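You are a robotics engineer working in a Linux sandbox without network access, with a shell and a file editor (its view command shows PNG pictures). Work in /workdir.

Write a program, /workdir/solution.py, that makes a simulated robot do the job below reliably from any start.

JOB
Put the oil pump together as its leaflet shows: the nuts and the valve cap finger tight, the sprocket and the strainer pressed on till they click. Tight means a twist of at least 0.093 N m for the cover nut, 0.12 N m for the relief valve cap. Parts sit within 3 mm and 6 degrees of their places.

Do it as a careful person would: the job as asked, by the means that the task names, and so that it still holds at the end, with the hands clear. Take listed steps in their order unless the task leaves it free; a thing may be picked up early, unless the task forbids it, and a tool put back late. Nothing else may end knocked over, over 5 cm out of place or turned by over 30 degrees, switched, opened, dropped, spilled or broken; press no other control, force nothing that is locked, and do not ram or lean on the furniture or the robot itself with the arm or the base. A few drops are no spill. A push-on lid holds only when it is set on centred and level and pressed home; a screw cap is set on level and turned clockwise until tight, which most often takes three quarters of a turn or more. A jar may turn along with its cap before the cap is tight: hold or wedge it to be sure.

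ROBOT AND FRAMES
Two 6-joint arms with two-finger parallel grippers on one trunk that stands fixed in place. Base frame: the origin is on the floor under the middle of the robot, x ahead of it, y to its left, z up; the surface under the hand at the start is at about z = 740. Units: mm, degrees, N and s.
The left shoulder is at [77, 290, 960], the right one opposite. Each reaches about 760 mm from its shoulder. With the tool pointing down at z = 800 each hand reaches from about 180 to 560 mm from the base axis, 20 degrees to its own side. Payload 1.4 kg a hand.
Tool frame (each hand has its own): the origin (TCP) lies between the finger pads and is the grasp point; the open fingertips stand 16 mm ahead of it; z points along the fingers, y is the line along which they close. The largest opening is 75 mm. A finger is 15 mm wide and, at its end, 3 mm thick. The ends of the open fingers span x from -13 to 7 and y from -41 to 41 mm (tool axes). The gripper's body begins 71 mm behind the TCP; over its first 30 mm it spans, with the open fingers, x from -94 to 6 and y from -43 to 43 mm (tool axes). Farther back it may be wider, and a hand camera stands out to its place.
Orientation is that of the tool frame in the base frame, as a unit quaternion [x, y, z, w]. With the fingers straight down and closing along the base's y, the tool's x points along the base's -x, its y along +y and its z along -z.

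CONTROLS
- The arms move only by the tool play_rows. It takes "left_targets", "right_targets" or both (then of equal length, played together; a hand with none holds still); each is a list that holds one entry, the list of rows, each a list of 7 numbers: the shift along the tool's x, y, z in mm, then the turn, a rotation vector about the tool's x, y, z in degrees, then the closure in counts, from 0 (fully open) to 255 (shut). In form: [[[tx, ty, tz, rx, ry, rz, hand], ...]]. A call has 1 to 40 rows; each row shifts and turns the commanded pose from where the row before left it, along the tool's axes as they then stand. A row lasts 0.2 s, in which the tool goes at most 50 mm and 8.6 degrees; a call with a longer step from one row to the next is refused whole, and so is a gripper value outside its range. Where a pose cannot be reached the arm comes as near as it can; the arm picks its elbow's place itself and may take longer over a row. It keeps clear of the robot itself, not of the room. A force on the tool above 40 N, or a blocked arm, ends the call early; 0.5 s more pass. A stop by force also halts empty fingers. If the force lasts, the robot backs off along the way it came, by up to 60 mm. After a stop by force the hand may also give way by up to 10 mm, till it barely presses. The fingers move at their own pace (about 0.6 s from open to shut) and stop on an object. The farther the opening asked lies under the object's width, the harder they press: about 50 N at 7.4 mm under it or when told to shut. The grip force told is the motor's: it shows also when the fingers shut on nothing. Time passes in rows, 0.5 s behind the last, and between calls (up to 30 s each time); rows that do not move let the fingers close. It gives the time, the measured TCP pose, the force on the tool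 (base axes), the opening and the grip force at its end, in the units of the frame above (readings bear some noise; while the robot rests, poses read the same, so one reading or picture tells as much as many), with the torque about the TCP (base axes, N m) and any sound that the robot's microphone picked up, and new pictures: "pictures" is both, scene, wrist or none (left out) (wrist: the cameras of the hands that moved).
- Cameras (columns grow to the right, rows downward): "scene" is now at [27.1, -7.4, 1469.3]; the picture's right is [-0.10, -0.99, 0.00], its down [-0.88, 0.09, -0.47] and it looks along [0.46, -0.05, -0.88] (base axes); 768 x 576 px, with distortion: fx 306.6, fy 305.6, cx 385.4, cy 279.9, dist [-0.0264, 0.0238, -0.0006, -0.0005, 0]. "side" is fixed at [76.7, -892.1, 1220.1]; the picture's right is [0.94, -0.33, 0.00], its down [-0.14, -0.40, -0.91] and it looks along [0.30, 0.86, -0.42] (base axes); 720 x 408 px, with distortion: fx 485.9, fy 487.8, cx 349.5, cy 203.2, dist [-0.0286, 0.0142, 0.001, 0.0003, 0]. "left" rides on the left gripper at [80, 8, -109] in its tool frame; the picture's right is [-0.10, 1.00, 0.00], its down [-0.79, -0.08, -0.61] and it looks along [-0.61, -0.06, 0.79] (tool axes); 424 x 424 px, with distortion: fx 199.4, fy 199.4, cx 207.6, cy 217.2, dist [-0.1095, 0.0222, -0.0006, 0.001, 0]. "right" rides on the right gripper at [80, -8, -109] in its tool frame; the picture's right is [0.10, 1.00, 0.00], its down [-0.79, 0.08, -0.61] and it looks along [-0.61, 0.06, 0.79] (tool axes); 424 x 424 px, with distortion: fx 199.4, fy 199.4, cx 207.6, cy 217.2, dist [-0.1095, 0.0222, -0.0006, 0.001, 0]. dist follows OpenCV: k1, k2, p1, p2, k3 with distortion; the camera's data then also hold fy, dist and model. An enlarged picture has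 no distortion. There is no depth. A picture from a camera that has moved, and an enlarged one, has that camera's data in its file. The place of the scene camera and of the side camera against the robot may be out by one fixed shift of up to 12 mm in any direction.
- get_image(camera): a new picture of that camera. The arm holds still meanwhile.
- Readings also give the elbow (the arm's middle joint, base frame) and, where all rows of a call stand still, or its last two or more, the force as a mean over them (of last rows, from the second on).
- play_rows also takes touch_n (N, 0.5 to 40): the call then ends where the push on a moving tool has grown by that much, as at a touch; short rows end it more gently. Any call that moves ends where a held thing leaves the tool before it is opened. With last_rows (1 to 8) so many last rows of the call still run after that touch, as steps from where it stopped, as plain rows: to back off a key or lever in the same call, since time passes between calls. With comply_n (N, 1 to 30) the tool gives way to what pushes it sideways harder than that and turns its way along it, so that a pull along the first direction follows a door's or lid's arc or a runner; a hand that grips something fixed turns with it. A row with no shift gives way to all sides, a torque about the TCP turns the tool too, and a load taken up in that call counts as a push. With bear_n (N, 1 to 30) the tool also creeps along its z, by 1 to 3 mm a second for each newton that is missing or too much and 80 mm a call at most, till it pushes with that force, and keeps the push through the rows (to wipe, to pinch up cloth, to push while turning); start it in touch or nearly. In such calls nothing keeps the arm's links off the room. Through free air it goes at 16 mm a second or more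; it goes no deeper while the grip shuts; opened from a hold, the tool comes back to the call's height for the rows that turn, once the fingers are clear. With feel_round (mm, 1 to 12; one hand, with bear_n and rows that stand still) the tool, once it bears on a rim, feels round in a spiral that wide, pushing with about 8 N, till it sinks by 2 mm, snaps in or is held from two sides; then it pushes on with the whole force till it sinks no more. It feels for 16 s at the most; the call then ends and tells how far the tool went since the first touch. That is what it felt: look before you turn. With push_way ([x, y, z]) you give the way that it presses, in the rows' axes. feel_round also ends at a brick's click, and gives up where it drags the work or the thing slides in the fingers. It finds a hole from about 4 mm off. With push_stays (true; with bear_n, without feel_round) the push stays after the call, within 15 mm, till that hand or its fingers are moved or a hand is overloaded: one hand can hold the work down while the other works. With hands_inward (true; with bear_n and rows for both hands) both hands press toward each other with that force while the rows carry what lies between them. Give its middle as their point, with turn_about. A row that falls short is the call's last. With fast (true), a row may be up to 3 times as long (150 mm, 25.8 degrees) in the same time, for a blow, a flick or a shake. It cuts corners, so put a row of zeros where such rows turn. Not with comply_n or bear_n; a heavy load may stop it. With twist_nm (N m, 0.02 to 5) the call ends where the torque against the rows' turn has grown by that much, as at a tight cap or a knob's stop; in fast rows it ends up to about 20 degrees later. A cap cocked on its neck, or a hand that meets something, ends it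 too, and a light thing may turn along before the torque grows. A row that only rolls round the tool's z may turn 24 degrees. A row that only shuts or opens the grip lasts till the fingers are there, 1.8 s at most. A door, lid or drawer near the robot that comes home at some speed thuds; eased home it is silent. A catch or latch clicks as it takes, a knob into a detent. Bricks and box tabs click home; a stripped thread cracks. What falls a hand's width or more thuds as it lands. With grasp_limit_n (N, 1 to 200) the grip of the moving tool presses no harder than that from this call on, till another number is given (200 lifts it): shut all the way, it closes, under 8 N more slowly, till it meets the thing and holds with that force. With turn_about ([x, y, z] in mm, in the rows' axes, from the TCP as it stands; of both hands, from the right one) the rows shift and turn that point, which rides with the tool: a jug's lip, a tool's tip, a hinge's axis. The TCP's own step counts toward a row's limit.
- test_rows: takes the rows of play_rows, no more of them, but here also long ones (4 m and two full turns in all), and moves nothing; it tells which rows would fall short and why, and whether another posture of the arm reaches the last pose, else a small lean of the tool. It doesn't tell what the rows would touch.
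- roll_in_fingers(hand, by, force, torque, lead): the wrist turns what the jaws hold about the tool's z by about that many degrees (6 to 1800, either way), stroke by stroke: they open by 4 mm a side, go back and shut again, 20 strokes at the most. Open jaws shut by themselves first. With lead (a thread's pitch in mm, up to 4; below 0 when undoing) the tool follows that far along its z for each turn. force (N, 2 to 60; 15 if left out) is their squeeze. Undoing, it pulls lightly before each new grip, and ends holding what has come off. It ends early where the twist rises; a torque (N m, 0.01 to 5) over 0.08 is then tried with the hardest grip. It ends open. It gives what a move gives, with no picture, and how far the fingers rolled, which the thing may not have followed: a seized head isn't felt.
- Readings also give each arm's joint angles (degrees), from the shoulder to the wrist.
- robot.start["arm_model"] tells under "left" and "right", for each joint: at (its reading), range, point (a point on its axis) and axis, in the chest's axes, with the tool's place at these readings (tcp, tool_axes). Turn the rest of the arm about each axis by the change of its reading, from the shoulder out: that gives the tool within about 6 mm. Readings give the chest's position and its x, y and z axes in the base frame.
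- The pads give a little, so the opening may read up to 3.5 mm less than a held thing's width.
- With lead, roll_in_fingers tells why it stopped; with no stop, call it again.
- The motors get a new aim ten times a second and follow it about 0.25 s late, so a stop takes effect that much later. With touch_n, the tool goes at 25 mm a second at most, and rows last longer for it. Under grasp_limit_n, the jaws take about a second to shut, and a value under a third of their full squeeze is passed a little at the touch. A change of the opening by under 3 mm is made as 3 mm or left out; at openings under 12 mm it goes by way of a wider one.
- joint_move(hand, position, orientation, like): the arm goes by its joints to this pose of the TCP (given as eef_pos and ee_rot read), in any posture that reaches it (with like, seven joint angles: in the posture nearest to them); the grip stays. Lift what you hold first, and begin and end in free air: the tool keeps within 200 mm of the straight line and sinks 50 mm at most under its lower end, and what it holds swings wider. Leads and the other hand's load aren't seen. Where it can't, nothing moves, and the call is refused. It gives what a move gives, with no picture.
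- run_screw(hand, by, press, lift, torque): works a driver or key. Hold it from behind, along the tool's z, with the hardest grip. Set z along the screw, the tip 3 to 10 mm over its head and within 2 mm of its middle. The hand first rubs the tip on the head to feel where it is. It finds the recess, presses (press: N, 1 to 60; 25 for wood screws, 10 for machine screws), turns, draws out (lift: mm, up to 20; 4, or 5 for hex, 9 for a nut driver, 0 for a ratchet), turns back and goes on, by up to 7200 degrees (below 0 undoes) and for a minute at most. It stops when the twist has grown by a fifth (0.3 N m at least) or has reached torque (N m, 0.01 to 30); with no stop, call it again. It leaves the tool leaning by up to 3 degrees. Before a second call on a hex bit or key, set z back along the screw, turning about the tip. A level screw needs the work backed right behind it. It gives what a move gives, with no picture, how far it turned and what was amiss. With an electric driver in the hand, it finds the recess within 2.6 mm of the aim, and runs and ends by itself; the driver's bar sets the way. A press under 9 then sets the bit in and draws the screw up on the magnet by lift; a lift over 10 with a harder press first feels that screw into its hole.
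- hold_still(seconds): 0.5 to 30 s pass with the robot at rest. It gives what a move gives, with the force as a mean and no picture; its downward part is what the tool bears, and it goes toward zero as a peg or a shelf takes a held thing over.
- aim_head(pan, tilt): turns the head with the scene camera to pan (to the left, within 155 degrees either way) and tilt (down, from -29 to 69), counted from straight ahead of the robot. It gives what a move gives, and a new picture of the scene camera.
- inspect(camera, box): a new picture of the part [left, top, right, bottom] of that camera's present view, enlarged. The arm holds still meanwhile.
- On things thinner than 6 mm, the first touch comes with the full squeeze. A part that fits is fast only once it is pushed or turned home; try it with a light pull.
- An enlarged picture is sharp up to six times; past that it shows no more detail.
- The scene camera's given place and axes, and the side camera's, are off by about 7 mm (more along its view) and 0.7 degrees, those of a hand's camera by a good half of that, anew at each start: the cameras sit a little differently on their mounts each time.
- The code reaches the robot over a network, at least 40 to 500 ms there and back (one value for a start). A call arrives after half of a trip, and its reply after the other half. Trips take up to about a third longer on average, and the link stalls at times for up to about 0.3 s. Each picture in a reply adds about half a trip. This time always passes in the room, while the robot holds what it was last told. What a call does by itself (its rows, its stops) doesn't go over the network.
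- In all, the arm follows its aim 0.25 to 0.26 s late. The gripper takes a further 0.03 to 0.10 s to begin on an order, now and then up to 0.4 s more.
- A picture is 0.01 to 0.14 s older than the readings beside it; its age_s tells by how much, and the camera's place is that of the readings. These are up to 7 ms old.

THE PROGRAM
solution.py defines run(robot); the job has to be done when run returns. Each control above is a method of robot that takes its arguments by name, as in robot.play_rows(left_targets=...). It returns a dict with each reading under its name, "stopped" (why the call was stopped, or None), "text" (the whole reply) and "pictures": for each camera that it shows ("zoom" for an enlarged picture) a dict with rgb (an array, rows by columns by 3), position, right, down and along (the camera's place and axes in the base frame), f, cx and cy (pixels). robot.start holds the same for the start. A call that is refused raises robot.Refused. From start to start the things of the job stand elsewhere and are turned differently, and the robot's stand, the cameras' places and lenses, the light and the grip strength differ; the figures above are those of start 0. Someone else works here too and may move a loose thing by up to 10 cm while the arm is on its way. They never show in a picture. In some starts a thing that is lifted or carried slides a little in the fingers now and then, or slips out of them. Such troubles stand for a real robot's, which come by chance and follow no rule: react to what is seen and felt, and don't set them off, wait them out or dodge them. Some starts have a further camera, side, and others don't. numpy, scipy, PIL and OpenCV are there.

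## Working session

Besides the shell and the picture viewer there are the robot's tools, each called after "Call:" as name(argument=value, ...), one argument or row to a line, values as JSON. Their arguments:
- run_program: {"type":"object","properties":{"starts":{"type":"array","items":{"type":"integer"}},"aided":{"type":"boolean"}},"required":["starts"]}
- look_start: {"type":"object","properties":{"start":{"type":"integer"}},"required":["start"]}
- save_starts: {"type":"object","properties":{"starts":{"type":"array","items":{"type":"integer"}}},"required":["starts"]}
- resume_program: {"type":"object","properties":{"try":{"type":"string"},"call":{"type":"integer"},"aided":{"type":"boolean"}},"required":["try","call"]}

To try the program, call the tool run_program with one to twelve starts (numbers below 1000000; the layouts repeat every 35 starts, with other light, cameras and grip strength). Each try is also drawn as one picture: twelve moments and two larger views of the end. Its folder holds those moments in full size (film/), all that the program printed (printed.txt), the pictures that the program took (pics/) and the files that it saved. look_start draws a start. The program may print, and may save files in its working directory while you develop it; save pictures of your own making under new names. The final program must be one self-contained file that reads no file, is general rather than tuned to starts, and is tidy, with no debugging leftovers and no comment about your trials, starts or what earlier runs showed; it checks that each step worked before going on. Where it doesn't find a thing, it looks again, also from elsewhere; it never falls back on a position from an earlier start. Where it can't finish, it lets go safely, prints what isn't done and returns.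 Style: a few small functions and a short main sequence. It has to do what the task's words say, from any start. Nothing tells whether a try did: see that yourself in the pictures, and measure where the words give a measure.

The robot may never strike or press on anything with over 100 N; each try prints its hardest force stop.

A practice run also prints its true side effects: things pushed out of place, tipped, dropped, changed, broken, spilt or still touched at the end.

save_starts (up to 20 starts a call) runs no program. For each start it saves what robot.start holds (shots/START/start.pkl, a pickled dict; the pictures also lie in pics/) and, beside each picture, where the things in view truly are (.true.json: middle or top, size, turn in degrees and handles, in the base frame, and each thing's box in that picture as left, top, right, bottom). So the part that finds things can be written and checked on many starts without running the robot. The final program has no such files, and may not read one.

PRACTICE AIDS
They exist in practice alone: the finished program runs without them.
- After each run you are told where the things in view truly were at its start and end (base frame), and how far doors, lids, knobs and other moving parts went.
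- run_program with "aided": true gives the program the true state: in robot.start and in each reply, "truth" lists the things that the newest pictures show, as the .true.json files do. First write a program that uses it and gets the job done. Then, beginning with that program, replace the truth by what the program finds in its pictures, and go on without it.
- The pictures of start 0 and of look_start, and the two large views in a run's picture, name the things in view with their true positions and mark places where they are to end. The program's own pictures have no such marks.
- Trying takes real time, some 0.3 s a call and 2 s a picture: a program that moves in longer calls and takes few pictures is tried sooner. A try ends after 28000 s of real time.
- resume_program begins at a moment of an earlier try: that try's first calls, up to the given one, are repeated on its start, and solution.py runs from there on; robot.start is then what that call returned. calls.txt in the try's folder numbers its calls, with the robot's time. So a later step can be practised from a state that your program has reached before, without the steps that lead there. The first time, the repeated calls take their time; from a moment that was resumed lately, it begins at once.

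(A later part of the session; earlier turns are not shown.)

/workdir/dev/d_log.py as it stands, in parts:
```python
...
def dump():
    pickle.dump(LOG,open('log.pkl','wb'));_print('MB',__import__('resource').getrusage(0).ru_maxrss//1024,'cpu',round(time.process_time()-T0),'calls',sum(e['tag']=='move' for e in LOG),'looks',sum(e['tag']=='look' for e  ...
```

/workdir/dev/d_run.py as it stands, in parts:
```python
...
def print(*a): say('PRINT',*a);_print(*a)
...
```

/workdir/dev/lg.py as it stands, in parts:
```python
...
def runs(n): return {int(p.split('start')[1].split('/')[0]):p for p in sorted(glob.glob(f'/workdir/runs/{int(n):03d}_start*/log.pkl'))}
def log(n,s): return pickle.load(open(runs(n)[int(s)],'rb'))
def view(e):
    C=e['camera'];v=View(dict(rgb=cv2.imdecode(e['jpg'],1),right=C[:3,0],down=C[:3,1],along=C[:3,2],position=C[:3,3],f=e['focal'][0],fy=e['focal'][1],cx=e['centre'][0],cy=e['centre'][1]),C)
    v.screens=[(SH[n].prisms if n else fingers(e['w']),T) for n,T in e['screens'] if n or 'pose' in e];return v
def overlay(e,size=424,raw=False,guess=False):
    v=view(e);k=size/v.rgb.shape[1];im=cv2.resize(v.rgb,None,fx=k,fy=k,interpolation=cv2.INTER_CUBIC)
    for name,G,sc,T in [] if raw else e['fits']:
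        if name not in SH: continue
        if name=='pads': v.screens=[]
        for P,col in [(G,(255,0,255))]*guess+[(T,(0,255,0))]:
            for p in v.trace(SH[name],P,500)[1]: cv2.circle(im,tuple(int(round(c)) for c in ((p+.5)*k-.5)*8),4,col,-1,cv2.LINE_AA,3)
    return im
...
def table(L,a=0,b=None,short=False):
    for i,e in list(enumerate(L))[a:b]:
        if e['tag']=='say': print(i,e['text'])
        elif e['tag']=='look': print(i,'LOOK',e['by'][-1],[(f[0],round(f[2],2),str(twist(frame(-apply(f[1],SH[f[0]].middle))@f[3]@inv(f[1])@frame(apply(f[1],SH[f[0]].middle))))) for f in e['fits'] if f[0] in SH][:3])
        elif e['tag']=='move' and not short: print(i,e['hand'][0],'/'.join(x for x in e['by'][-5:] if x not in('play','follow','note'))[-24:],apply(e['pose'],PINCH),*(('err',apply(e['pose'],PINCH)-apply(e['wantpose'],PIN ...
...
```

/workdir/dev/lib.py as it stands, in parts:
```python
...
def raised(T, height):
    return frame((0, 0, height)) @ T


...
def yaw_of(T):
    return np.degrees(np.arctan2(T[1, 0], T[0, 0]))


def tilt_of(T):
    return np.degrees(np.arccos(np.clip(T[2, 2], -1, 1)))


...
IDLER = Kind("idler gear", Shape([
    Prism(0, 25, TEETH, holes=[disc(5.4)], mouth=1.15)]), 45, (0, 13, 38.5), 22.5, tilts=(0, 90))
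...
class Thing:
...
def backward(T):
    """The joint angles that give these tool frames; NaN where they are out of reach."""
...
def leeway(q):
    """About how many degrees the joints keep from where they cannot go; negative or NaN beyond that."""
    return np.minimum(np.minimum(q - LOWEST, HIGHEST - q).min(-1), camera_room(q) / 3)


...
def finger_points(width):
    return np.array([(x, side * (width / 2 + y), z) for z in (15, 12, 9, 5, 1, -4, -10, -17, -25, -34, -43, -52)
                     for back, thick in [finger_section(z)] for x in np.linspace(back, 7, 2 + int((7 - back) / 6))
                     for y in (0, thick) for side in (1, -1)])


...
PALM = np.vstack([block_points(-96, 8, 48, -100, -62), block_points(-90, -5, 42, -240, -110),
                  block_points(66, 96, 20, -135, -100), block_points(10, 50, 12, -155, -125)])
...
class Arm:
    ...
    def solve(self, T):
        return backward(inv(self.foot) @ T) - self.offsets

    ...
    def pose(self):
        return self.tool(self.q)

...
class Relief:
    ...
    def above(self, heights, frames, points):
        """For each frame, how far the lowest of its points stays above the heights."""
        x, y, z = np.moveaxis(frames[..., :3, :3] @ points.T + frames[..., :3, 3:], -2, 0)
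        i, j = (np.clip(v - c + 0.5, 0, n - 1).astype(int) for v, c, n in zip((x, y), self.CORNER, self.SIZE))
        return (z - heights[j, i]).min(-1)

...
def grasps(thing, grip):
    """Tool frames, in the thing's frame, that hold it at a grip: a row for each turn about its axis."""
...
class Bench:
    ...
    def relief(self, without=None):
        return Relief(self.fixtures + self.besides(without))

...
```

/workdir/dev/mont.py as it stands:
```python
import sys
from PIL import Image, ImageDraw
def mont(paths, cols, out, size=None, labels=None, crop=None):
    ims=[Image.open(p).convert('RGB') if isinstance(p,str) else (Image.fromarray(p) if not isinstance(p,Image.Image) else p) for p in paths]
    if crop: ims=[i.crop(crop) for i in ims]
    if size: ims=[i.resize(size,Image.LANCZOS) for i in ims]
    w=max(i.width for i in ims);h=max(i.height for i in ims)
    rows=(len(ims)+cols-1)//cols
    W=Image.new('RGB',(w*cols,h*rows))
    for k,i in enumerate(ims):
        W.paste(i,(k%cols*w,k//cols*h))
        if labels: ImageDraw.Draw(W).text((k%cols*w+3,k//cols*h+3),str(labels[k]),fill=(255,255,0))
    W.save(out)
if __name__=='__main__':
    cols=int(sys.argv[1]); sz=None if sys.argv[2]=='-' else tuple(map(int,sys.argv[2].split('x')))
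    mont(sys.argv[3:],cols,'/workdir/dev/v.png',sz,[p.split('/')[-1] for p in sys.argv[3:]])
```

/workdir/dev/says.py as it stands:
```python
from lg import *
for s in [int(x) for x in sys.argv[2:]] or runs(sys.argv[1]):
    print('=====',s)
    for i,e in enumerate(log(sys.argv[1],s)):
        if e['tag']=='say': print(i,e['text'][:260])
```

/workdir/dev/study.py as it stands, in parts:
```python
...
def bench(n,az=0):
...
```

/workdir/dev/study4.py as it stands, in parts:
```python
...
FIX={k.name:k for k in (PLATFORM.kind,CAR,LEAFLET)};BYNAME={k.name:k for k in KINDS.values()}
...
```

View /workdir/dev/v.png

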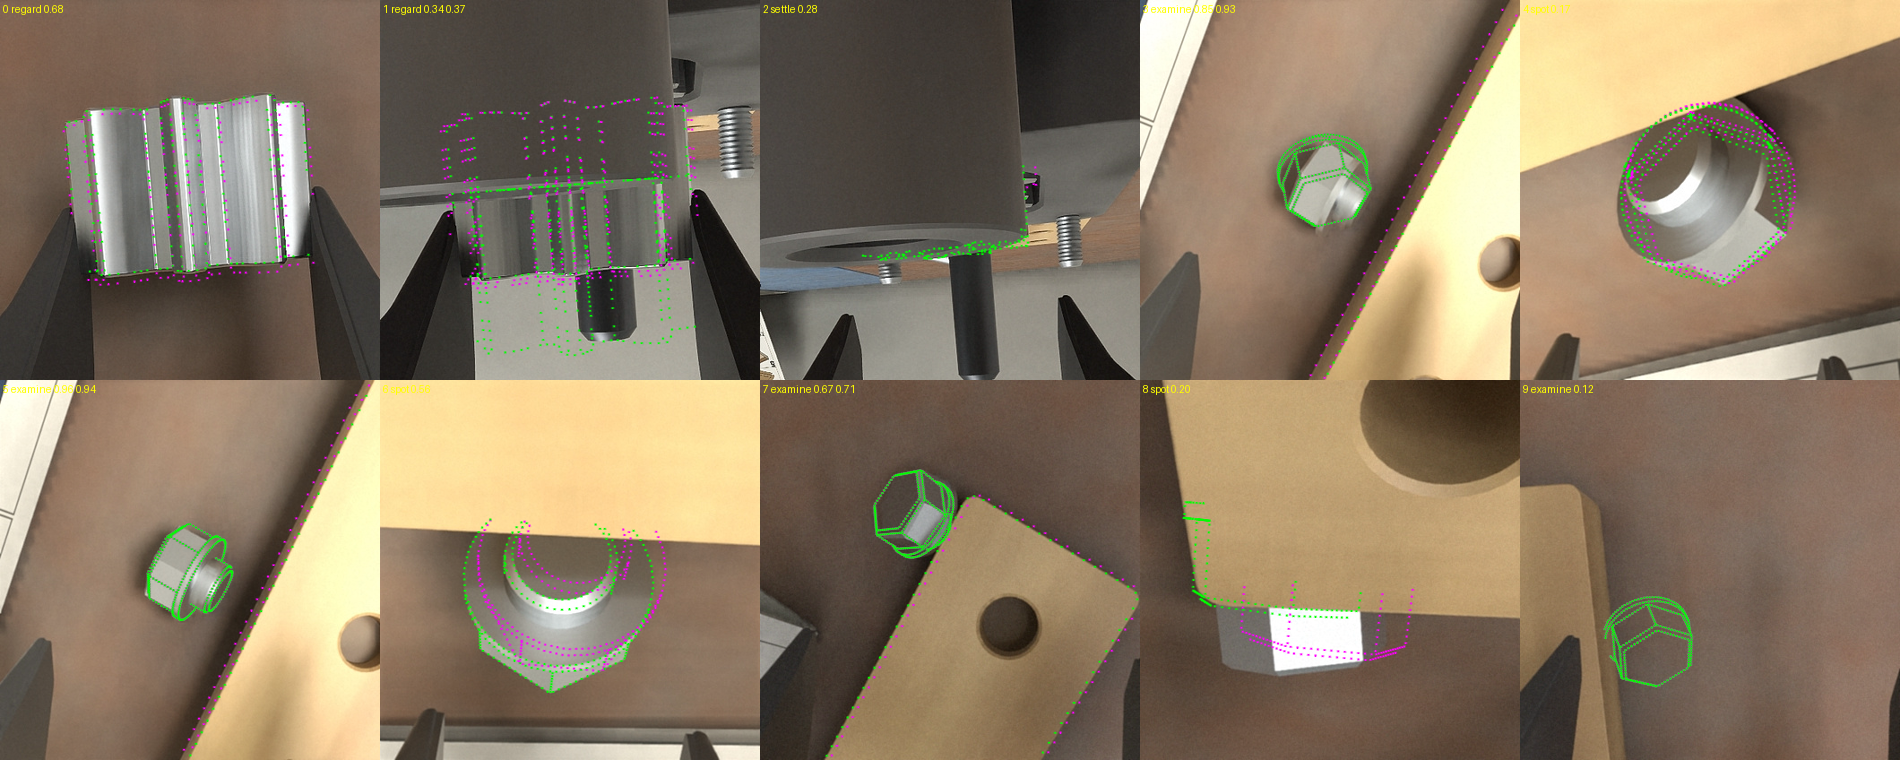

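```bash
cd /workdir/dev; export OPENBLAS_NUM_THREADS=1; cat > why.py <<'EOF'
"""context of each printed trouble"""
from lg import *
n=int(os.environ.get('N',7)) if (os:=__import__('os')) else 0
for s in [int(x) for x in sys.argv[2:]] or runs(sys.argv[1]):
    L=log(sys.argv[1],s)
    for i,e in enumerate(L):
        if e['tag']=='say' and 'Attempt' in e['text']:
            print('=====',s);table(L,max(i-n,0),i+1)
EOF
N=6 python3 why.py 19 72 78 82 91 | cut -c1-170;  N=4 python3 why.py 19 97 | cut -c1-170; python3 lg.py t 19 79 122 150 | cut -c1-230 | grep -v LOOK | head -30
```

```text
===== 72
1254   stroke 120 of 120: at [95.7  1.4 68.2] tilt 1.0 yaw -70 F [-1.7, -2.2, 0.1] Mz 0.03 w 20.7 lag 1.8  
1255 r mount/tighten/open_to [547.  -57.8 827.9] F [ 1.7 -0.4  0.2] Mz 0.01 w 34.8  
1256 r mount/tighten/swing [545.2 -53.1 829.1] F [-1.8 -0.6 -0.8] Mz -0.01 w 34.8  
1257 r close_in/slide/slide [548.5 -56.3 829.4] err [ 2.  -0.2  1. ] F [ 0.  -0.3  0.1] Mz 0.0 w 34.8  
1258 r close_in/slide/slide [545.2 -57.3 824.3] err [-1.3 -1.2 -4.1] F [ 0.2 -0.3  0. ] Mz 0.02 w 34.8  
1259 r tighten/clasp/open_to [546.9 -57.4 824. ] F [ 5.8  2.2 -0.7] Mz -0.04 w 25.3  
1260 PRINT Attempt 1 at the valve cap: the fingers missed the valve cap.
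===== 78
312 r rise/slide/slide [359.1   2.7 837. ] err [-2.3 -0.6 -5. ] F [-0.3 -0.3 -0.7] Mz 0.0 w 25.0  
313 >> nut t 496.5
314 r overlook/move/travel [ 252.9 -103.9  797.3] F [ 0.3 -0.2 -0.1] Mz 0.0 w 25.0  
315 r examine/overlook/open_to [ 252.3 -103.8  797.2] F [-0.1 -0.2  0.6] Mz 0.0 w 75.0  
316 LOOK examine [('cover nut', np.float64(0.08), '[ 0.  0.  0.  0.  0. -0.]')]
317   recognised nut 0.08 [ 225.7 -110.4  739.9] tilt 0 low 740.1
318 PRINT Attempt 1 at the nut: the nut is not where it was.
===== 78
625 LOOK sight_body [('oil pump body', 0.6, '[-0.1 -0.2  0.1  0.1 -0.   0.2]')]
626 LOOK settle [('cover nut', 0.76, '[-0.  -0.3  2.2 -0.1  0.   0.4]')]
627   seen 0.76 high 2.2 [-45.9 -29.7  62.7   0.1  -0.1  31.2]
628 l mount/tighten/swing [436.6  63.5 810.4] F [ 0.6 -0.9 -0.4] Mz 0.04 w 25.0  
629 l close_in/slide/slide [433.8  66.2 813. ] err [-3.4  0.8 -0.2] F [-0.5  0.3 -0.7] Mz 0.0 w 25.0  
630 l close_in/slide/slide [439.   64.  818.1] err [ 1.9 -1.4  4.9] F [-1.4  0.5  0. ] Mz -0.02 w 25.0  
631 PRINT Attempt 1 at the nut: something is in the way of the left hand.
===== 82
99   moved by [ 0.1  2.1 -1.7]
101 plan idler gear right final=True grip 13 tilt 0>0 cost 4.9 lean 31>31 q [ 23.  62.  61.  29. -15. -19.] [ 29.  39.  93.  41. -33. -72.] 0.0s
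102 r fetch/take/open_to [563.4 -34.3 849. ] F [0.  0.9 0. ] Mz 0.01 w 49.0  
103 r hover/move/travel [583.7 -30.2 791.7] F [0.2 0.3 0.7] Mz 0.04 w 49.0  
104 LOOK spot [('idler gear', 0.06, '[ 6.5  8.  -0.1 -0.   0.  -0.2]')]
105 PRINT Attempt 1 at the idler gear: the idler gear is not where it was.
===== 82
126 l hover/move/travel [626.   22.  796.9] F [ 4.6 -2.7 -0.1] Mz 0.02 w 48.8  
127 LOOK spot [('idler gear', 0.59, '[ 2.4  1.6  2.4  0.1 -0.   0.6]')]
128 l close_in/slide/slide [627.6  24.3 778.9] err [-0.8 -0.1 -3.2] F [-6.8  3.4  0.8] Mz -0.02 w 48.8  
129 l close_in/slide/slide [627.5  25.1 771.2] err [-1.   0.7 -0.8] F [-1.6  0.2  0.1] Mz 0.0 w 48.8  
130 l close_in/slide/slide [630.7  23.  767.7] err [ 2.2 -1.4  3.7] F [-0.8  0.3  0.3] Mz 0.0 w 48.8  
131 l close_in/slide/slide [627.2  25.4 759.3] err [-1.3  1.  -4.8] F [ 0.5  0.1 -0.1] Mz 0.01 w 48.8  
132 PRINT Attempt 2 at the idler gear: something is in the way of the left hand.
===== 91
168   seen 0.72 high -0.3 [-0.1  0.8 51.7 -0.1 -0.   0.1]
169 >> nut t 287.2
170 l overlook/move/travel [ 344.5 -120.3  809.6] F [-0.8  1.7  0.9] Mz -0.01 w 38.2  
171 l examine/overlook/open_to [ 344.8 -120.2  809.9] F [-1.   1.9 -0.2] Mz -0.02 w 74.9  
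172 LOOK examine [('cover nut', np.float64(0.18), '[-0.  0.  0.  0.  0. -0.]')]
173   recognised nut 0.18 [ 339.1 -103.3  749. ] tilt 97 low 740.1
174 PRINT Attempt 1 at the nut: the nut is not where it was.
===== 97
312 l move/park/travel [ 175.8  389.9 1012.3] F [0.8 0.  0.6] Mz 0.0 w 25.1  
313 r overlook/move/travel [ 479.4 -417.9  795.7] F [-1.3  1.1  1. ] Mz 0.01 w 75.0  
314 LOOK examine [('cover nut', np.float64(0.13), '[ 0. -0.  0.  0. -0.  0.]')]
315   recognised nut 0.13 [ 495.1 -392.6  740.2] tilt 0 low 740.4
316 PRINT Attempt 1 at the nut: the nut is not where it was.
===== 97
491 r close_in/slide/slide [ 432.1 -311.3  791.6] err [ 1.1 -0.4 -2.8] F [ 0.5  1.2 -0.5] Mz -0.01 w 22.6  
492 r close_in/slide/slide [ 433.6 -310.9  788.7] err [2.5 0.1 4.3] F [-0.1  0.   0.7] Mz 0.02 w 22.6  
493 r close_in/slide/slide [ 430.4 -312.   776. ] err [-0.7 -1.  -0.4] F [0.1 0.3 0.7] Mz 0.03 w 22.6  
494 r take/clasp/open_to [ 430.1 -312.2  775.5] F [0.4 0.1 0.6] Mz 0.0 w 0.0  
495 PRINT Attempt 1 at the nut: the fingers missed the nut.
===== 97
519   recognised nut 1.00 [347.2 -48.9 740. ] tilt 0 low 740.2
520 r overlook/move/travel [360.1 -66.9 805.1] F [-0.1  0.5 -0.6] Mz 0.01 w 74.7  
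521 LOOK examine [('cover nut', np.float64(0.0), '[0. 0. 0. 0. 0. 0.]')]
522   recognised nut 0.00 [369.4 -54.8 740. ] tilt 0 low 740.2
523 PRINT Attempt 2 at the nut: the nut is not where it was.
===== 97
555 r close_in/slide/slide [ 429.4 -310.7  785.6] err [ 0.2 -0.2  1. ] F [-0.2 -1.2 -0.2] Mz -0.02 w 23.0  
556 r close_in/slide/slide [ 431.3 -309.9  778.9] err [2.1 0.6 2.2] F [ 0.4 -0.7  0.8] Mz 0.0 w 23.0  
557 r close_in/slide/slide [ 431.  -310.6  776.8] err [ 1.8 -0.1  0.1] F [-0.2  0.   0.7] Mz 0.03 w 23.0  
558 r take/clasp/open_to [ 430.7 -310.6  776.9] F [0.3 0.3 1.1] Mz -0.01 w 0.0  
559 PRINT Attempt 3 at the nut: the fingers missed the nut.
===== 97
583   recognised nut 0.89 [349.1 -48.5 739.9] tilt 0 low 740.1
584 l overlook/move/travel [369.1 -42.7 822.8] F [-0.8  0.2 -0.4] Mz -0.04 w 75.0  
585 LOOK examine [('cover nut', np.float64(0.0), '[-0.  0.  0.  0.  0. -0.]')]
586   recognised nut 0.00 [372.9 -53.5 740. ] tilt 0 low 740.2
587 PRINT Attempt 4 at the nut: the nut is not where it was.
122 l rise/slide/slide [383.1 -52.2 824.9] err [-1.2  1.  -5.3] F [-0.1 -0.3 -0.4] Mz -0.03 w 50.0  
125   seen 0.68 high 0.7 [ 17.   -0.3  27.   -1.    0.1 176.7]
126 >> cover t 228.2
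127 l overlook/move/travel [262.6 157.4 876.7] F [-0.2 -0.1  0.3] Mz -0.01 w 50.0  
128 l examine/overlook/open_to [262.8 157.6 876.6] F [0.1 0.6 0.1] Mz -0.01 w 75.0  
130   recognised cover 1.79 [244.1 157.1 740.2] tilt 0 low 741.9
131   moved by [-1.6  2.6  0.1]
133 plan cover right final=True grip 19 tilt 0>0 cost 1.7 lean 0>0 q [64. 58. 64. 56. -2. 73.] [ 39.  46.  75.  57.  -2. -32.] 0.0s
134 r fetch/take/open_to [ 192.9 -389.6 1012.5] F [1.  0.  0.4] Mz 0.0 w 38.0  
135 l move/park/travel [ 171.5  381.1 1009.3] F [ 0.  -0.6 -0.4] Mz 0.02 w 75.0  
136 r hover/move/travel [244.4 141.7 796.6] F [ 0.1 -1.2  0.8] Mz 0.0 w 38.0  
138 r close_in/slide/slide [246.9 141.6 785.9] err [-0.5  1.7  3.2] F [-0.3 -0.2  0.4] Mz -0.01 w 38.0  
139 r close_in/slide/slide [247.5 139.5 771. ] err [ 0.1 -0.4 -1.7] F [-0.3 -0.4 -1. ] Mz -0.04 w 38.0  
140 r close_in/slide/slide [247.1 139.1 764.1] err [-0.3 -0.9 -0.5] F [ 0.1 -0.8  0.8] Mz -0.02 w 38.0  
141 r take/clasp/open_to [247.5 140.2 765.6] F [-0.1 -1.8  0.8] Mz 0.02 w 27.3  
142 r rise/slide/slide [245.6 132.9 779.5] err [ -1.8  -7.3 -16.1] F [-0.4  1.2 -2.3] Mz -0.03 w 27.3  
144 r hover/move/travel [257.4 126.6 839.2] F [-0.5 -0.2 -0.8] Mz 0.02 w 0.0 stopped in row 4 (right hand): the held thing left the tool; the commanded pose is now the 
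145 PRINT Attempt 1 at the cover: the right arm did not arrive: stopped in row 4 (right hand): the held thing left the tool; the commanded pose is now the measured one.
146 r fill/clear_hands/ease [257.1 126.7 839.1] F [ 0.3 -1.1  0. ] Mz -0.03 w 0.0  
147 r fill/clear_hands/open_to [256.7 126.7 839.1] F [-0.4  0.8  0.3] Mz -0.04 w 10.1  
148 r rise/slide/slide [256.5 125.6 865.7] err [-0.2 -1.1 -3.4] F [-0.8 -1.3 -0.8] Mz -0.03 w 10.1  
149 r survey/park/travel [ 196.1 -390.7 1011.8] F [ 0.6 -0.8  0.8] Mz 0.02 w 10.1  
```

```bash
cd /workdir/dev; export OPENBLAS_NUM_THREADS=1; cat > bl.py <<'EOF'
from lg import *
def data(n,s):
    L=log(n,s);last={};out=[]
    for e in L:
        if e['tag']!='move': continue
        h=e['hand'];p=last.get(h);last[h]=e
        if p is None or 'aim' not in e or 'aim' not in p or e['stopped'] or p['stopped']: continue
        if not any(k in e['by'] for k in('close_in','rise','travel','descend')): continue
        out.append((h=='left','travel' in e['by'],backward(e['aim']),e['q'],backward(p['aim']),p['q']))
    return out
if __name__=='__main__':
    D={s:data(19,s) for s in (72,78,82,83)};pickle.dump(D,open('/tmp/bl.pkl','wb'))
    im=np.full((4*230,6*310,3),255,np.uint8)
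    for r,(s,d) in enumerate(D.items()):
        for left,trav,c,q,c0,q0 in d:
            if trav: continue
            for j in range(6):
                x,y=np.clip(q[j]-q0[j],-3,3),np.clip(c[j]-q[j],-1.4,1.4)
                cv2.circle(im,(int(j*310+155+x*50),int(r*230+115-y*80)),2,(0,0,255) if left else (255,0,0),-1)
        for j in range(6):
            for y in(-1,-.5,0,.5,1): cv2.line(im,(j*310+5,int(r*230+115-y*80)),(j*310+305,int(r*230+115-y*80)),(160,160,160) if y else (0,0,0))
    cv2.imwrite('v.png',im)
EOF
python3 bl.py
```

```text
(no output)
```

View /workdir/dev/v.png

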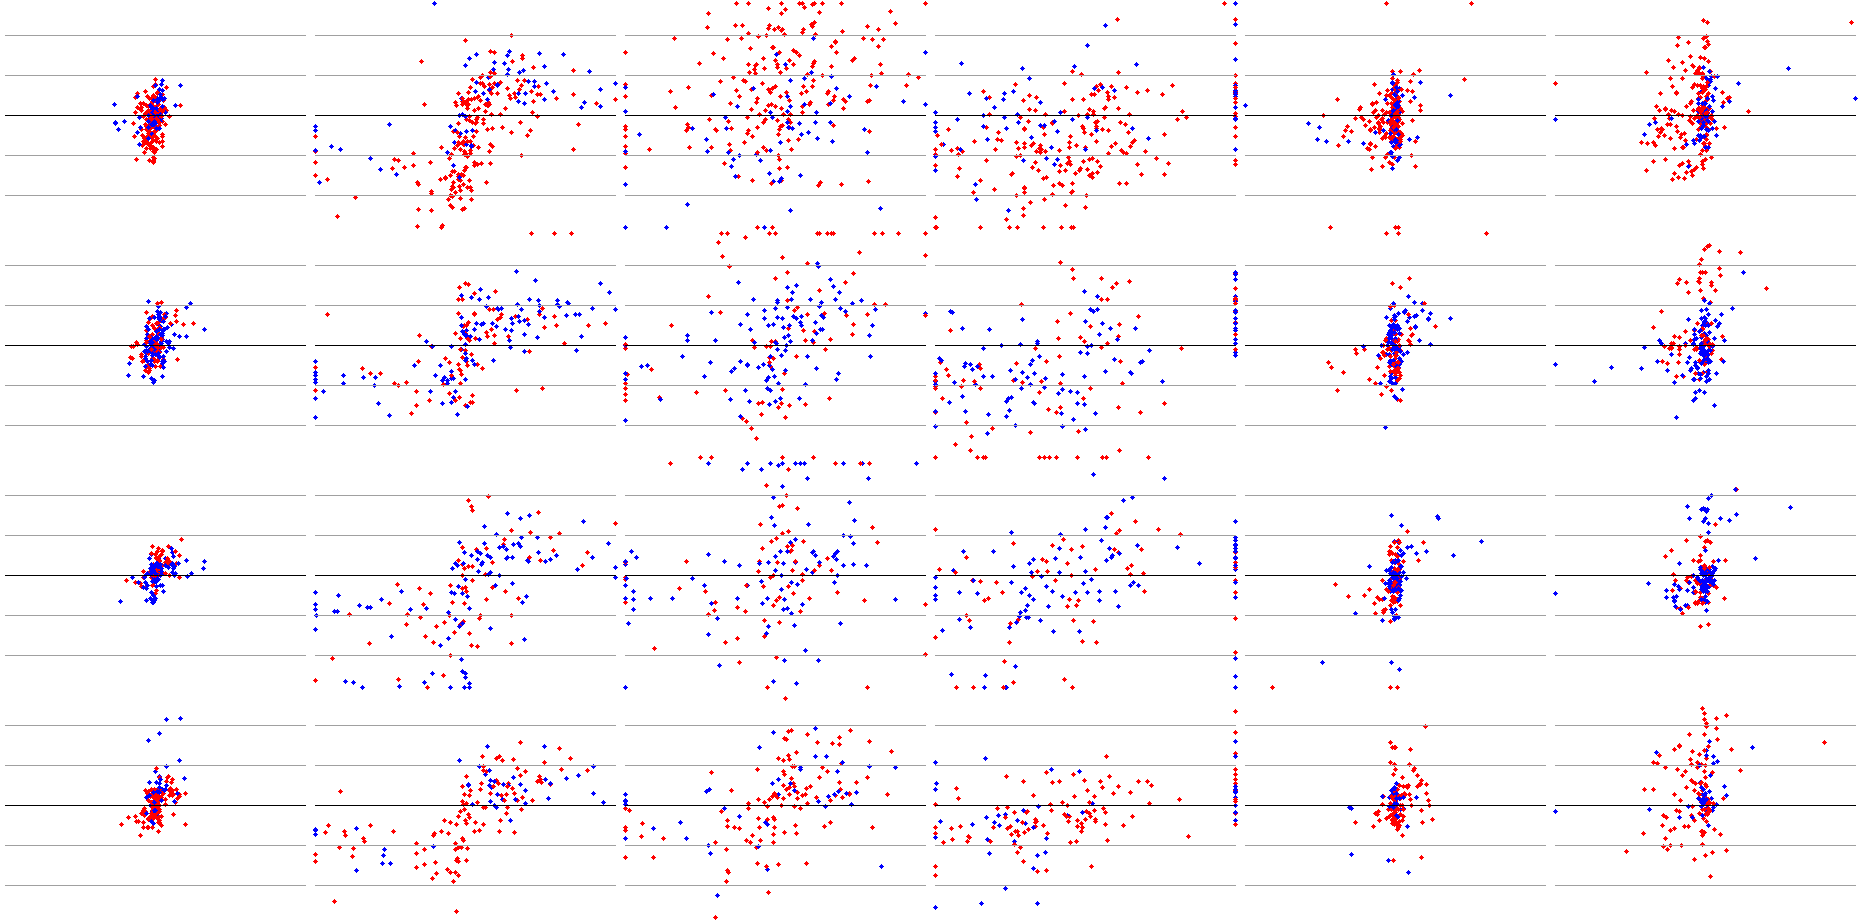

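```bash
cd /workdir/dev; export OPENBLAS_NUM_THREADS=1; python3 says.py 19 97 | awk '$1>470 && $1<625' | cut -c1-150 | head -32; python3 says.py 19 101 | awk '$1>735 && $1<830' | cut -c1-150; python3 - <<'EOF'
from lg import *
L=log(19,97);print([(i,e['by'][-1]) for i,e in enumerate(L) if e['tag']=='look' and 470<i<625])
L=log(19,86);e=[e for e in L if e['tag']=='bench'];print([(n,T[:3,3]) for n,T,f in e[2]['things'] if 'idler' in n or 'board' in n],e[2]['fixtures'][2][1][:2,3])
EOF
```

```text
480   recognised nut 0.59 [ 430.4 -188.3  766.5] tilt 180 low 753.7
481   recognised nut 0.77 [ 436.9 -301.8  784.9] tilt 180 low 772.1
484   recognised nut 0.82 [ 432.1 -308.6  782.8] tilt 180 low 770.0
485   moved by [-4.8 -6.8 -2.1]
487 plan nut right final=False grip 4.5 tilt 180>180 cost 391.3 lean 24>24 q [ 16.  37. 111.  33.  23. -78.] [ 56.  46. 103.  47.  14. -34.] 0.3s
495 PRINT Attempt 1 at the nut: the fingers missed the nut.
506 survey 10 parts ['strainer 74', 'sprocket 22']
507 >> nut t 865.6
516   recognised nut 0.47 [ 428.7 -184.   764.2] tilt 99 low 755.3
519   recognised nut 1.00 [347.2 -48.9 740. ] tilt 0 low 740.2
522   recognised nut 0.00 [369.4 -54.8 740. ] tilt 0 low 740.2
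523 PRINT Attempt 2 at the nut: the nut is not where it was.
534 survey 10 parts ['strainer 74', 'sprocket 22']
535 >> nut t 927.6
543   recognised nut 0.81 [ 432.8 -301.2  780. ] tilt 180 low 767.2
544   recognised nut 0.46 [ 430.  -188.1  758. ] tilt 0 low 758.2
547   recognised nut 0.86 [ 428.5 -306.4  782.7] tilt 180 low 769.9
548   moved by [-4.3 -5.2  2.7]
550 plan nut right final=False grip 4.5 tilt 180>180 cost 392.7 lean 24>24 q [ 15.  44.  97.  47.  20. -58.] [  8.  71.  50.  60. -25.  82.] 0.3s
559 PRINT Attempt 3 at the nut: the fingers missed the nut.
570 survey 10 parts ['strainer 74', 'sprocket 21']
571 >> nut t 1001.1
583   recognised nut 0.89 [349.1 -48.5 739.9] tilt 0 low 740.1
586   recognised nut 0.00 [372.9 -53.5 740. ] tilt 0 low 740.2
587 PRINT Attempt 4 at the nut: the nut is not where it was.
598 survey 10 parts ['strainer 74', 'sprocket 22']
599 >> nut t 1075.1
607   recognised nut 0.44 [ 428.9 -183.9  763.9] tilt 99 low 754.9
611   recognised nut 0.85 [349.9 -48.9 740.2] tilt 0 low 740.3
615   recognised nut 0.55 [346.7 -50.8 752.7] tilt 180 low 739.9
616   moved by [-3.1 -1.9 -0.4]
618 plan sprocket right final=False grip 8 tilt 22>0 cost 2.2 lean 0>22 q [35. 43. 93. 41. -1. 47.] [17. 53. 77. 26. -4. -4.] 0.5s
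743   fed [0.3 0.5 0.9] over 0: at [93.3 -3.5 60.4] tilt 1.0 yaw 10 F [-1.2, -1.1, 1.8] Mz 0.01 w 12.7 lag 2.1  
750 >> valve cap t 1395.3
753   recognised valve cap 0.49 [ 270.3 -245.7  755.6] tilt 107 low 739.8
754   recognised valve cap 0.63 [ 192.6 -124.3  745.5] tilt 49 low 739.6
755   recognised valve cap 0.78 [291.3 -35.4 755.3] tilt 105 low 740.0
756   recognised valve cap 0.63 [ 298.2 -356.   740. ] tilt 0 low 740.0
759   recognised valve cap 0.34 [295.3 -64.4 759.6] tilt 180 low 740.1
760 PRINT Attempt 1 at the valve cap: the valve cap is not where it was.
771 survey 10 parts ['sprocket 29', 'strainer 75']
772 >> valve cap t 1444.8
775   recognised valve cap 0.31 [ 272.1 -245.5  755.6] tilt 107 low 739.7
776   recognised valve cap 0.70 [ 191.9 -113.4  745.4] tilt 48 low 739.7
777   recognised valve cap 0.91 [292.6 -34.  758. ] tilt 108 low 741.8
778   recognised valve cap 0.47 [ 244.3 -178.7  759.5] tilt 180 low 740.0
781   recognised valve cap 0.10 [303.5 -44.5 745.2] tilt 46 low 740.0
782 PRINT Attempt 2 at the valve cap: the valve cap is not where it was.
793 survey 11 parts ['sprocket 29', 'strainer 75', 'valve cap 50']
794 >> valve cap t 1507.9
797   recognised valve cap 0.67 [ 641.2 -283.5  745.1] tilt 44 low 740.4
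798   moved by [ 24.4  -9.  -24.1]
800 plan valve cap right final=False grip 11.5 tilt 44>46 cost 19.8 lean 31>29 q [ 1. 61. 64. 21. -0.  2.] [ 50.  52.  78.  49. -30. -95.] 1.3s
804 PRINT Attempt 3 at the valve cap: the valve cap is not where it was.
815 survey 10 parts ['sprocket 29', 'strainer 75']
816 >> valve cap t 1568.6
820   recognised valve cap 0.38 [ 277.2 -247.7  755.6] tilt 107 low 739.7
821   recognised valve cap 0.62 [345.2 -74.9 756.4] tilt 45 low 751.3
822   recognised valve cap 0.50 [305.1 -53.9 807.1] tilt 109 low 790.5
823   recognised valve cap 0.82 [ 543.3 -283.8  755.2] tilt 104 low 740.0
826   recognised valve cap 0.12 [ 557.5 -269.4  745.4] tilt 46 low 740.3
827 PRINT Attempt 4 at the valve cap: the valve cap is not where it was.
[(473, 'search'), (475, 'search'), (479, 'search'), (483, 'examine'), (490, 'spot'), (509, 'search'), (511, 'search'), (515, 'search'), (518, 'search'), (521, 'examine'), (537, 'search'), (539, 'search'), (542, 'search'), (546, 'examine'), (553, 'spot'), (573, 'search'), (575, 'search'), (579, 'search'), (582, 'search'), (585, 'examine'), (601, 'search'), (603, 'search'), (606, 'search'), (610, 'search'), (614, 'examine'), (621, 'spot')]
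[('gear board', array([631.6, 212.6, 740. ])), ('valve board', array([ 624. , -368.3,  740. ])), ('idler gear', array([721.9,  98.6, 742.2]))] [884.7  -2.1]
```

```bash
cd /workdir/dev; export OPENBLAS_NUM_THREADS=1; python3 - <<'EOF'
from lg import *
ims=[]
for s,idx in((97,(479,483,518,521,614)),(101,(752,774,819,796)),(86,(93,))):
    L=log(19,s)
    for i in idx: ims.append((overlay(L[i],380),view(L[i]),s))
out=[a for a,_,_ in ims[:5]]
def masks(v):
    c=v.colours;im=v.rgb//3
    for k,col in dict(grey=(200,200,200),brass=(255,255,0),red=(255,0,0),blue=(0,0,255),wood=(120,90,0)).items(): im[c[k]]=col
    return cv2.resize(im,(380,380),interpolation=cv2.INTER_AREA)
out+=[masks(v) for _,v,_ in ims[:5]]+[a for a,_,_ in ims[5:]]+[masks(v) for _,v,_ in ims[5:]]
mont([cv2.resize(o,(320,320),interpolation=cv2.INTER_AREA) for o in out],5,'v.png',None,['']*20)
EOF
```

```text
(no output)
```

View /workdir/dev/v.png

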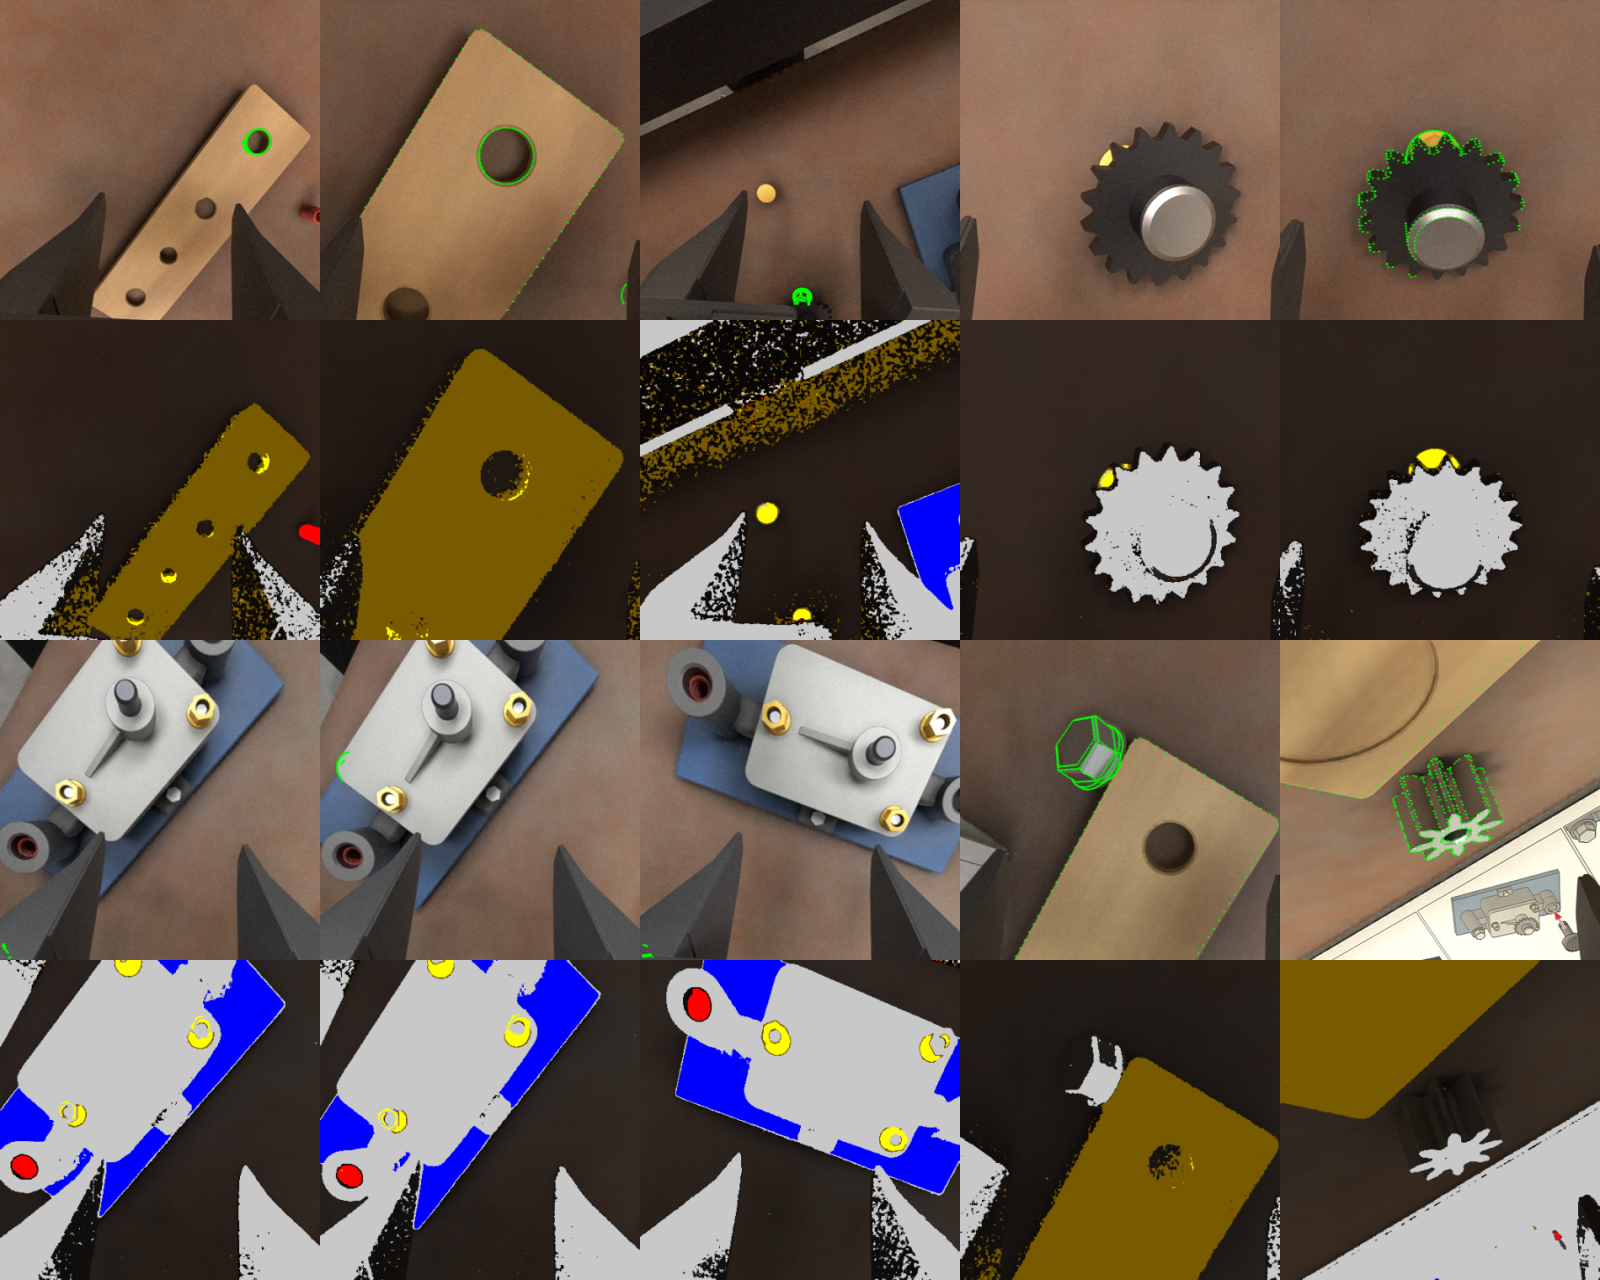

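```bash
cd /workdir/dev; export OPENBLAS_NUM_THREADS=1; cat > lb.py <<'EOF'
"""bench from a log"""
from study4 import *
def logged(n,s,k=-1,upto=None):
    e=[e for e in log(n,s)[:upto] if e['tag']=='bench'][k];b=bench(s%35)
    b.things=[Thing(BYNAME[nm],T,f) for nm,T,f in e['things']];b.body=b.things[0];b.fixtures=[Thing(FIX[nm],T) for nm,T in e['fixtures']];b.table=e['table']
    for a,c in zip(b.arms,e['arms']): a.foot,a.offsets,a.mount,a.magnify=c
    return b
def why(b,t,grip=None):
    K=t.kind;grip=grip or K.grip;rel=b.relief(t);G=grasps(t,grip);T=(t.pose@G).reshape(-1,4,4);print(K.name,t.pose[:3,3],'axis',t.pose[:3,2]*10)
    for a in b.arms:
        r0=leeway(a.solve(T));r1=leeway(a.solve(raised(T,30)));f=rel.above(rel.fine,T,finger_points(round(grip[2]+10)));p=rel.above(rel.coarse,T,PALM);pf=rel.above(rel.near,T,PALM)
        sc=np.nan_to_num(np.minimum(np.minimum(r0,f),pf),nan=-999)
        for i in np.argsort(-sc)[:4]:
            if sc[i]>-900: print('   ',a.name,'lean %.0f'%(180-tilt_of(T[i])),'leeway %.0f %.0f fingers %.0f palm %.0f near %.0f'%(r0[i],r1[i],f[i],p[i],pf[i]),a.solve(T[i]).round())
if __name__=='__main__':
    b=logged(19,86,2)
    for t in b.things:
        if t.kind.grip and t.pose[0,3]>690: why(b,t)
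EOF
python3 lb.py
```

```text
spring [ 700.4 -164.7  739.7] axis [ 0.  0. 10.]
    right lean 46 leeway 20 19 fingers 16 palm -9 near 10 [ 10.  72.  48.  15. -12. -16.]
    right lean 42 leeway 6 4 fingers 16 palm 0 near 14 [ 10.  77.  34.  27. -11. -17.]
    right lean 46 leeway 4 2 fingers 16 palm -3 near 8 [  8.  79.  32.  28. -24. -30.]
    right lean 52 leeway 32 32 fingers 16 palm -23 near 2 [  9.  68.  60.   1. -14. -15.]
nut [ 728.7 -285.2  740.3] axis [ 0. -0. 10.]
    right lean 46 leeway 13 12 fingers 5 palm -3 near 7 [ 1. 77. 41. 16. -3. -7.]
    right lean 46 leeway 4 2 fingers 5 palm -3 near -3 [ -1.  81.  32.  23. -15. -20.]
    right lean 46 leeway -4 -7 fingers 5 palm -3 near 7 [ 6. 85. 24. 29. 22. 18.]
    right lean 52 leeway 18 18 fingers 5 palm -24 near -7 [ 7. 76. 46. 10. 24. 16.]
idler gear [721.9  98.6 742.2] axis [-0.  0. 10.]
    left lean 43 leeway -67 -67 fingers -2 palm -9 near -9 [ -16.   83.   38.   21.    2. -181.]
```

```bash
cd /workdir/dev; export OPENBLAS_NUM_THREADS=1; python3 - <<'EOF'
from lb import *
b=logged(19,86,2)
for t in b.fixtures: print(t.kind.name,t.pose[:3,3],yaw_of(t.pose))
for a in b.arms: print(a.foot[:3,3],a.offsets)
t=[t for t in b.things if t.kind is IDLER][0];G=grasps(t,t.kind.grip);print(G.shape, tilt_of(t.pose))
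T=(t.pose@G).reshape(-1,4,4);q=b.arms[0].solve(T);print(np.isfinite(q).all(1).sum(),q[np.isfinite(q).all(1)].round())
for s in runs(19):
    print(s,[(e['fixtures'][1][1][:2,3].round(),round(yaw_of(e['fixtures'][1][1])),[(T[:2,3].round(),round(yaw_of(T))) for _,T in e['fixtures'][2:]]) for e in log(19,s) if e['tag']=='bench'][:1])
EOF
```

```text
platform [0. 0. 0.] 0.0
car [343.2 440.4 740. ] 0.060107748955488205
leaflet [884.7  -2.1 740. ] -7.04473248672416
[ 24.7 301.5 962.1] [ 0.2  0.2 -1.1 -5.3  0.3  1.5]
[  59.  -304.8  961.6] [-0.2  0.6  0.4 -0.  -1.8  3.1]
(16, 16, 4, 4) 0.028401804694111545
1 [[ -16.   83.   38.   21.    2. -181.]]
101 [(array([258., 543.]), 0, [(array([761., -18.]), 0)])]
72 [(array([232., 532.]), 0, [(array([754.,  24.]), -1)])]
77 [(array([261., 442.]), 0, [(array([821., -90.]), 6)])]
78 [(array([193., 496.]), 0, [(array([735., -36.]), 0)])]
79 [(array([195., 435.]), 1, [(array([ 754., -171.]), -2)])]
81 [(array([294., 542.]), 0, [(array([838., -50.]), -4)])]
82 [(array([311., 450.]), 0, [(array([ 900., -144.]), 3)])]
83 [(array([223., 590.]), 0, [(array([760., 154.]), -5)])]
86 [(array([343., 440.]), 0, [(array([885.,  -2.]), -7)])]
91 [(array([254., 541.]), 0, [(array([844., -27.]), 1)])]
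97 [(array([235., 589.]), 0, [(array([699., 137.]), -7)])]
```

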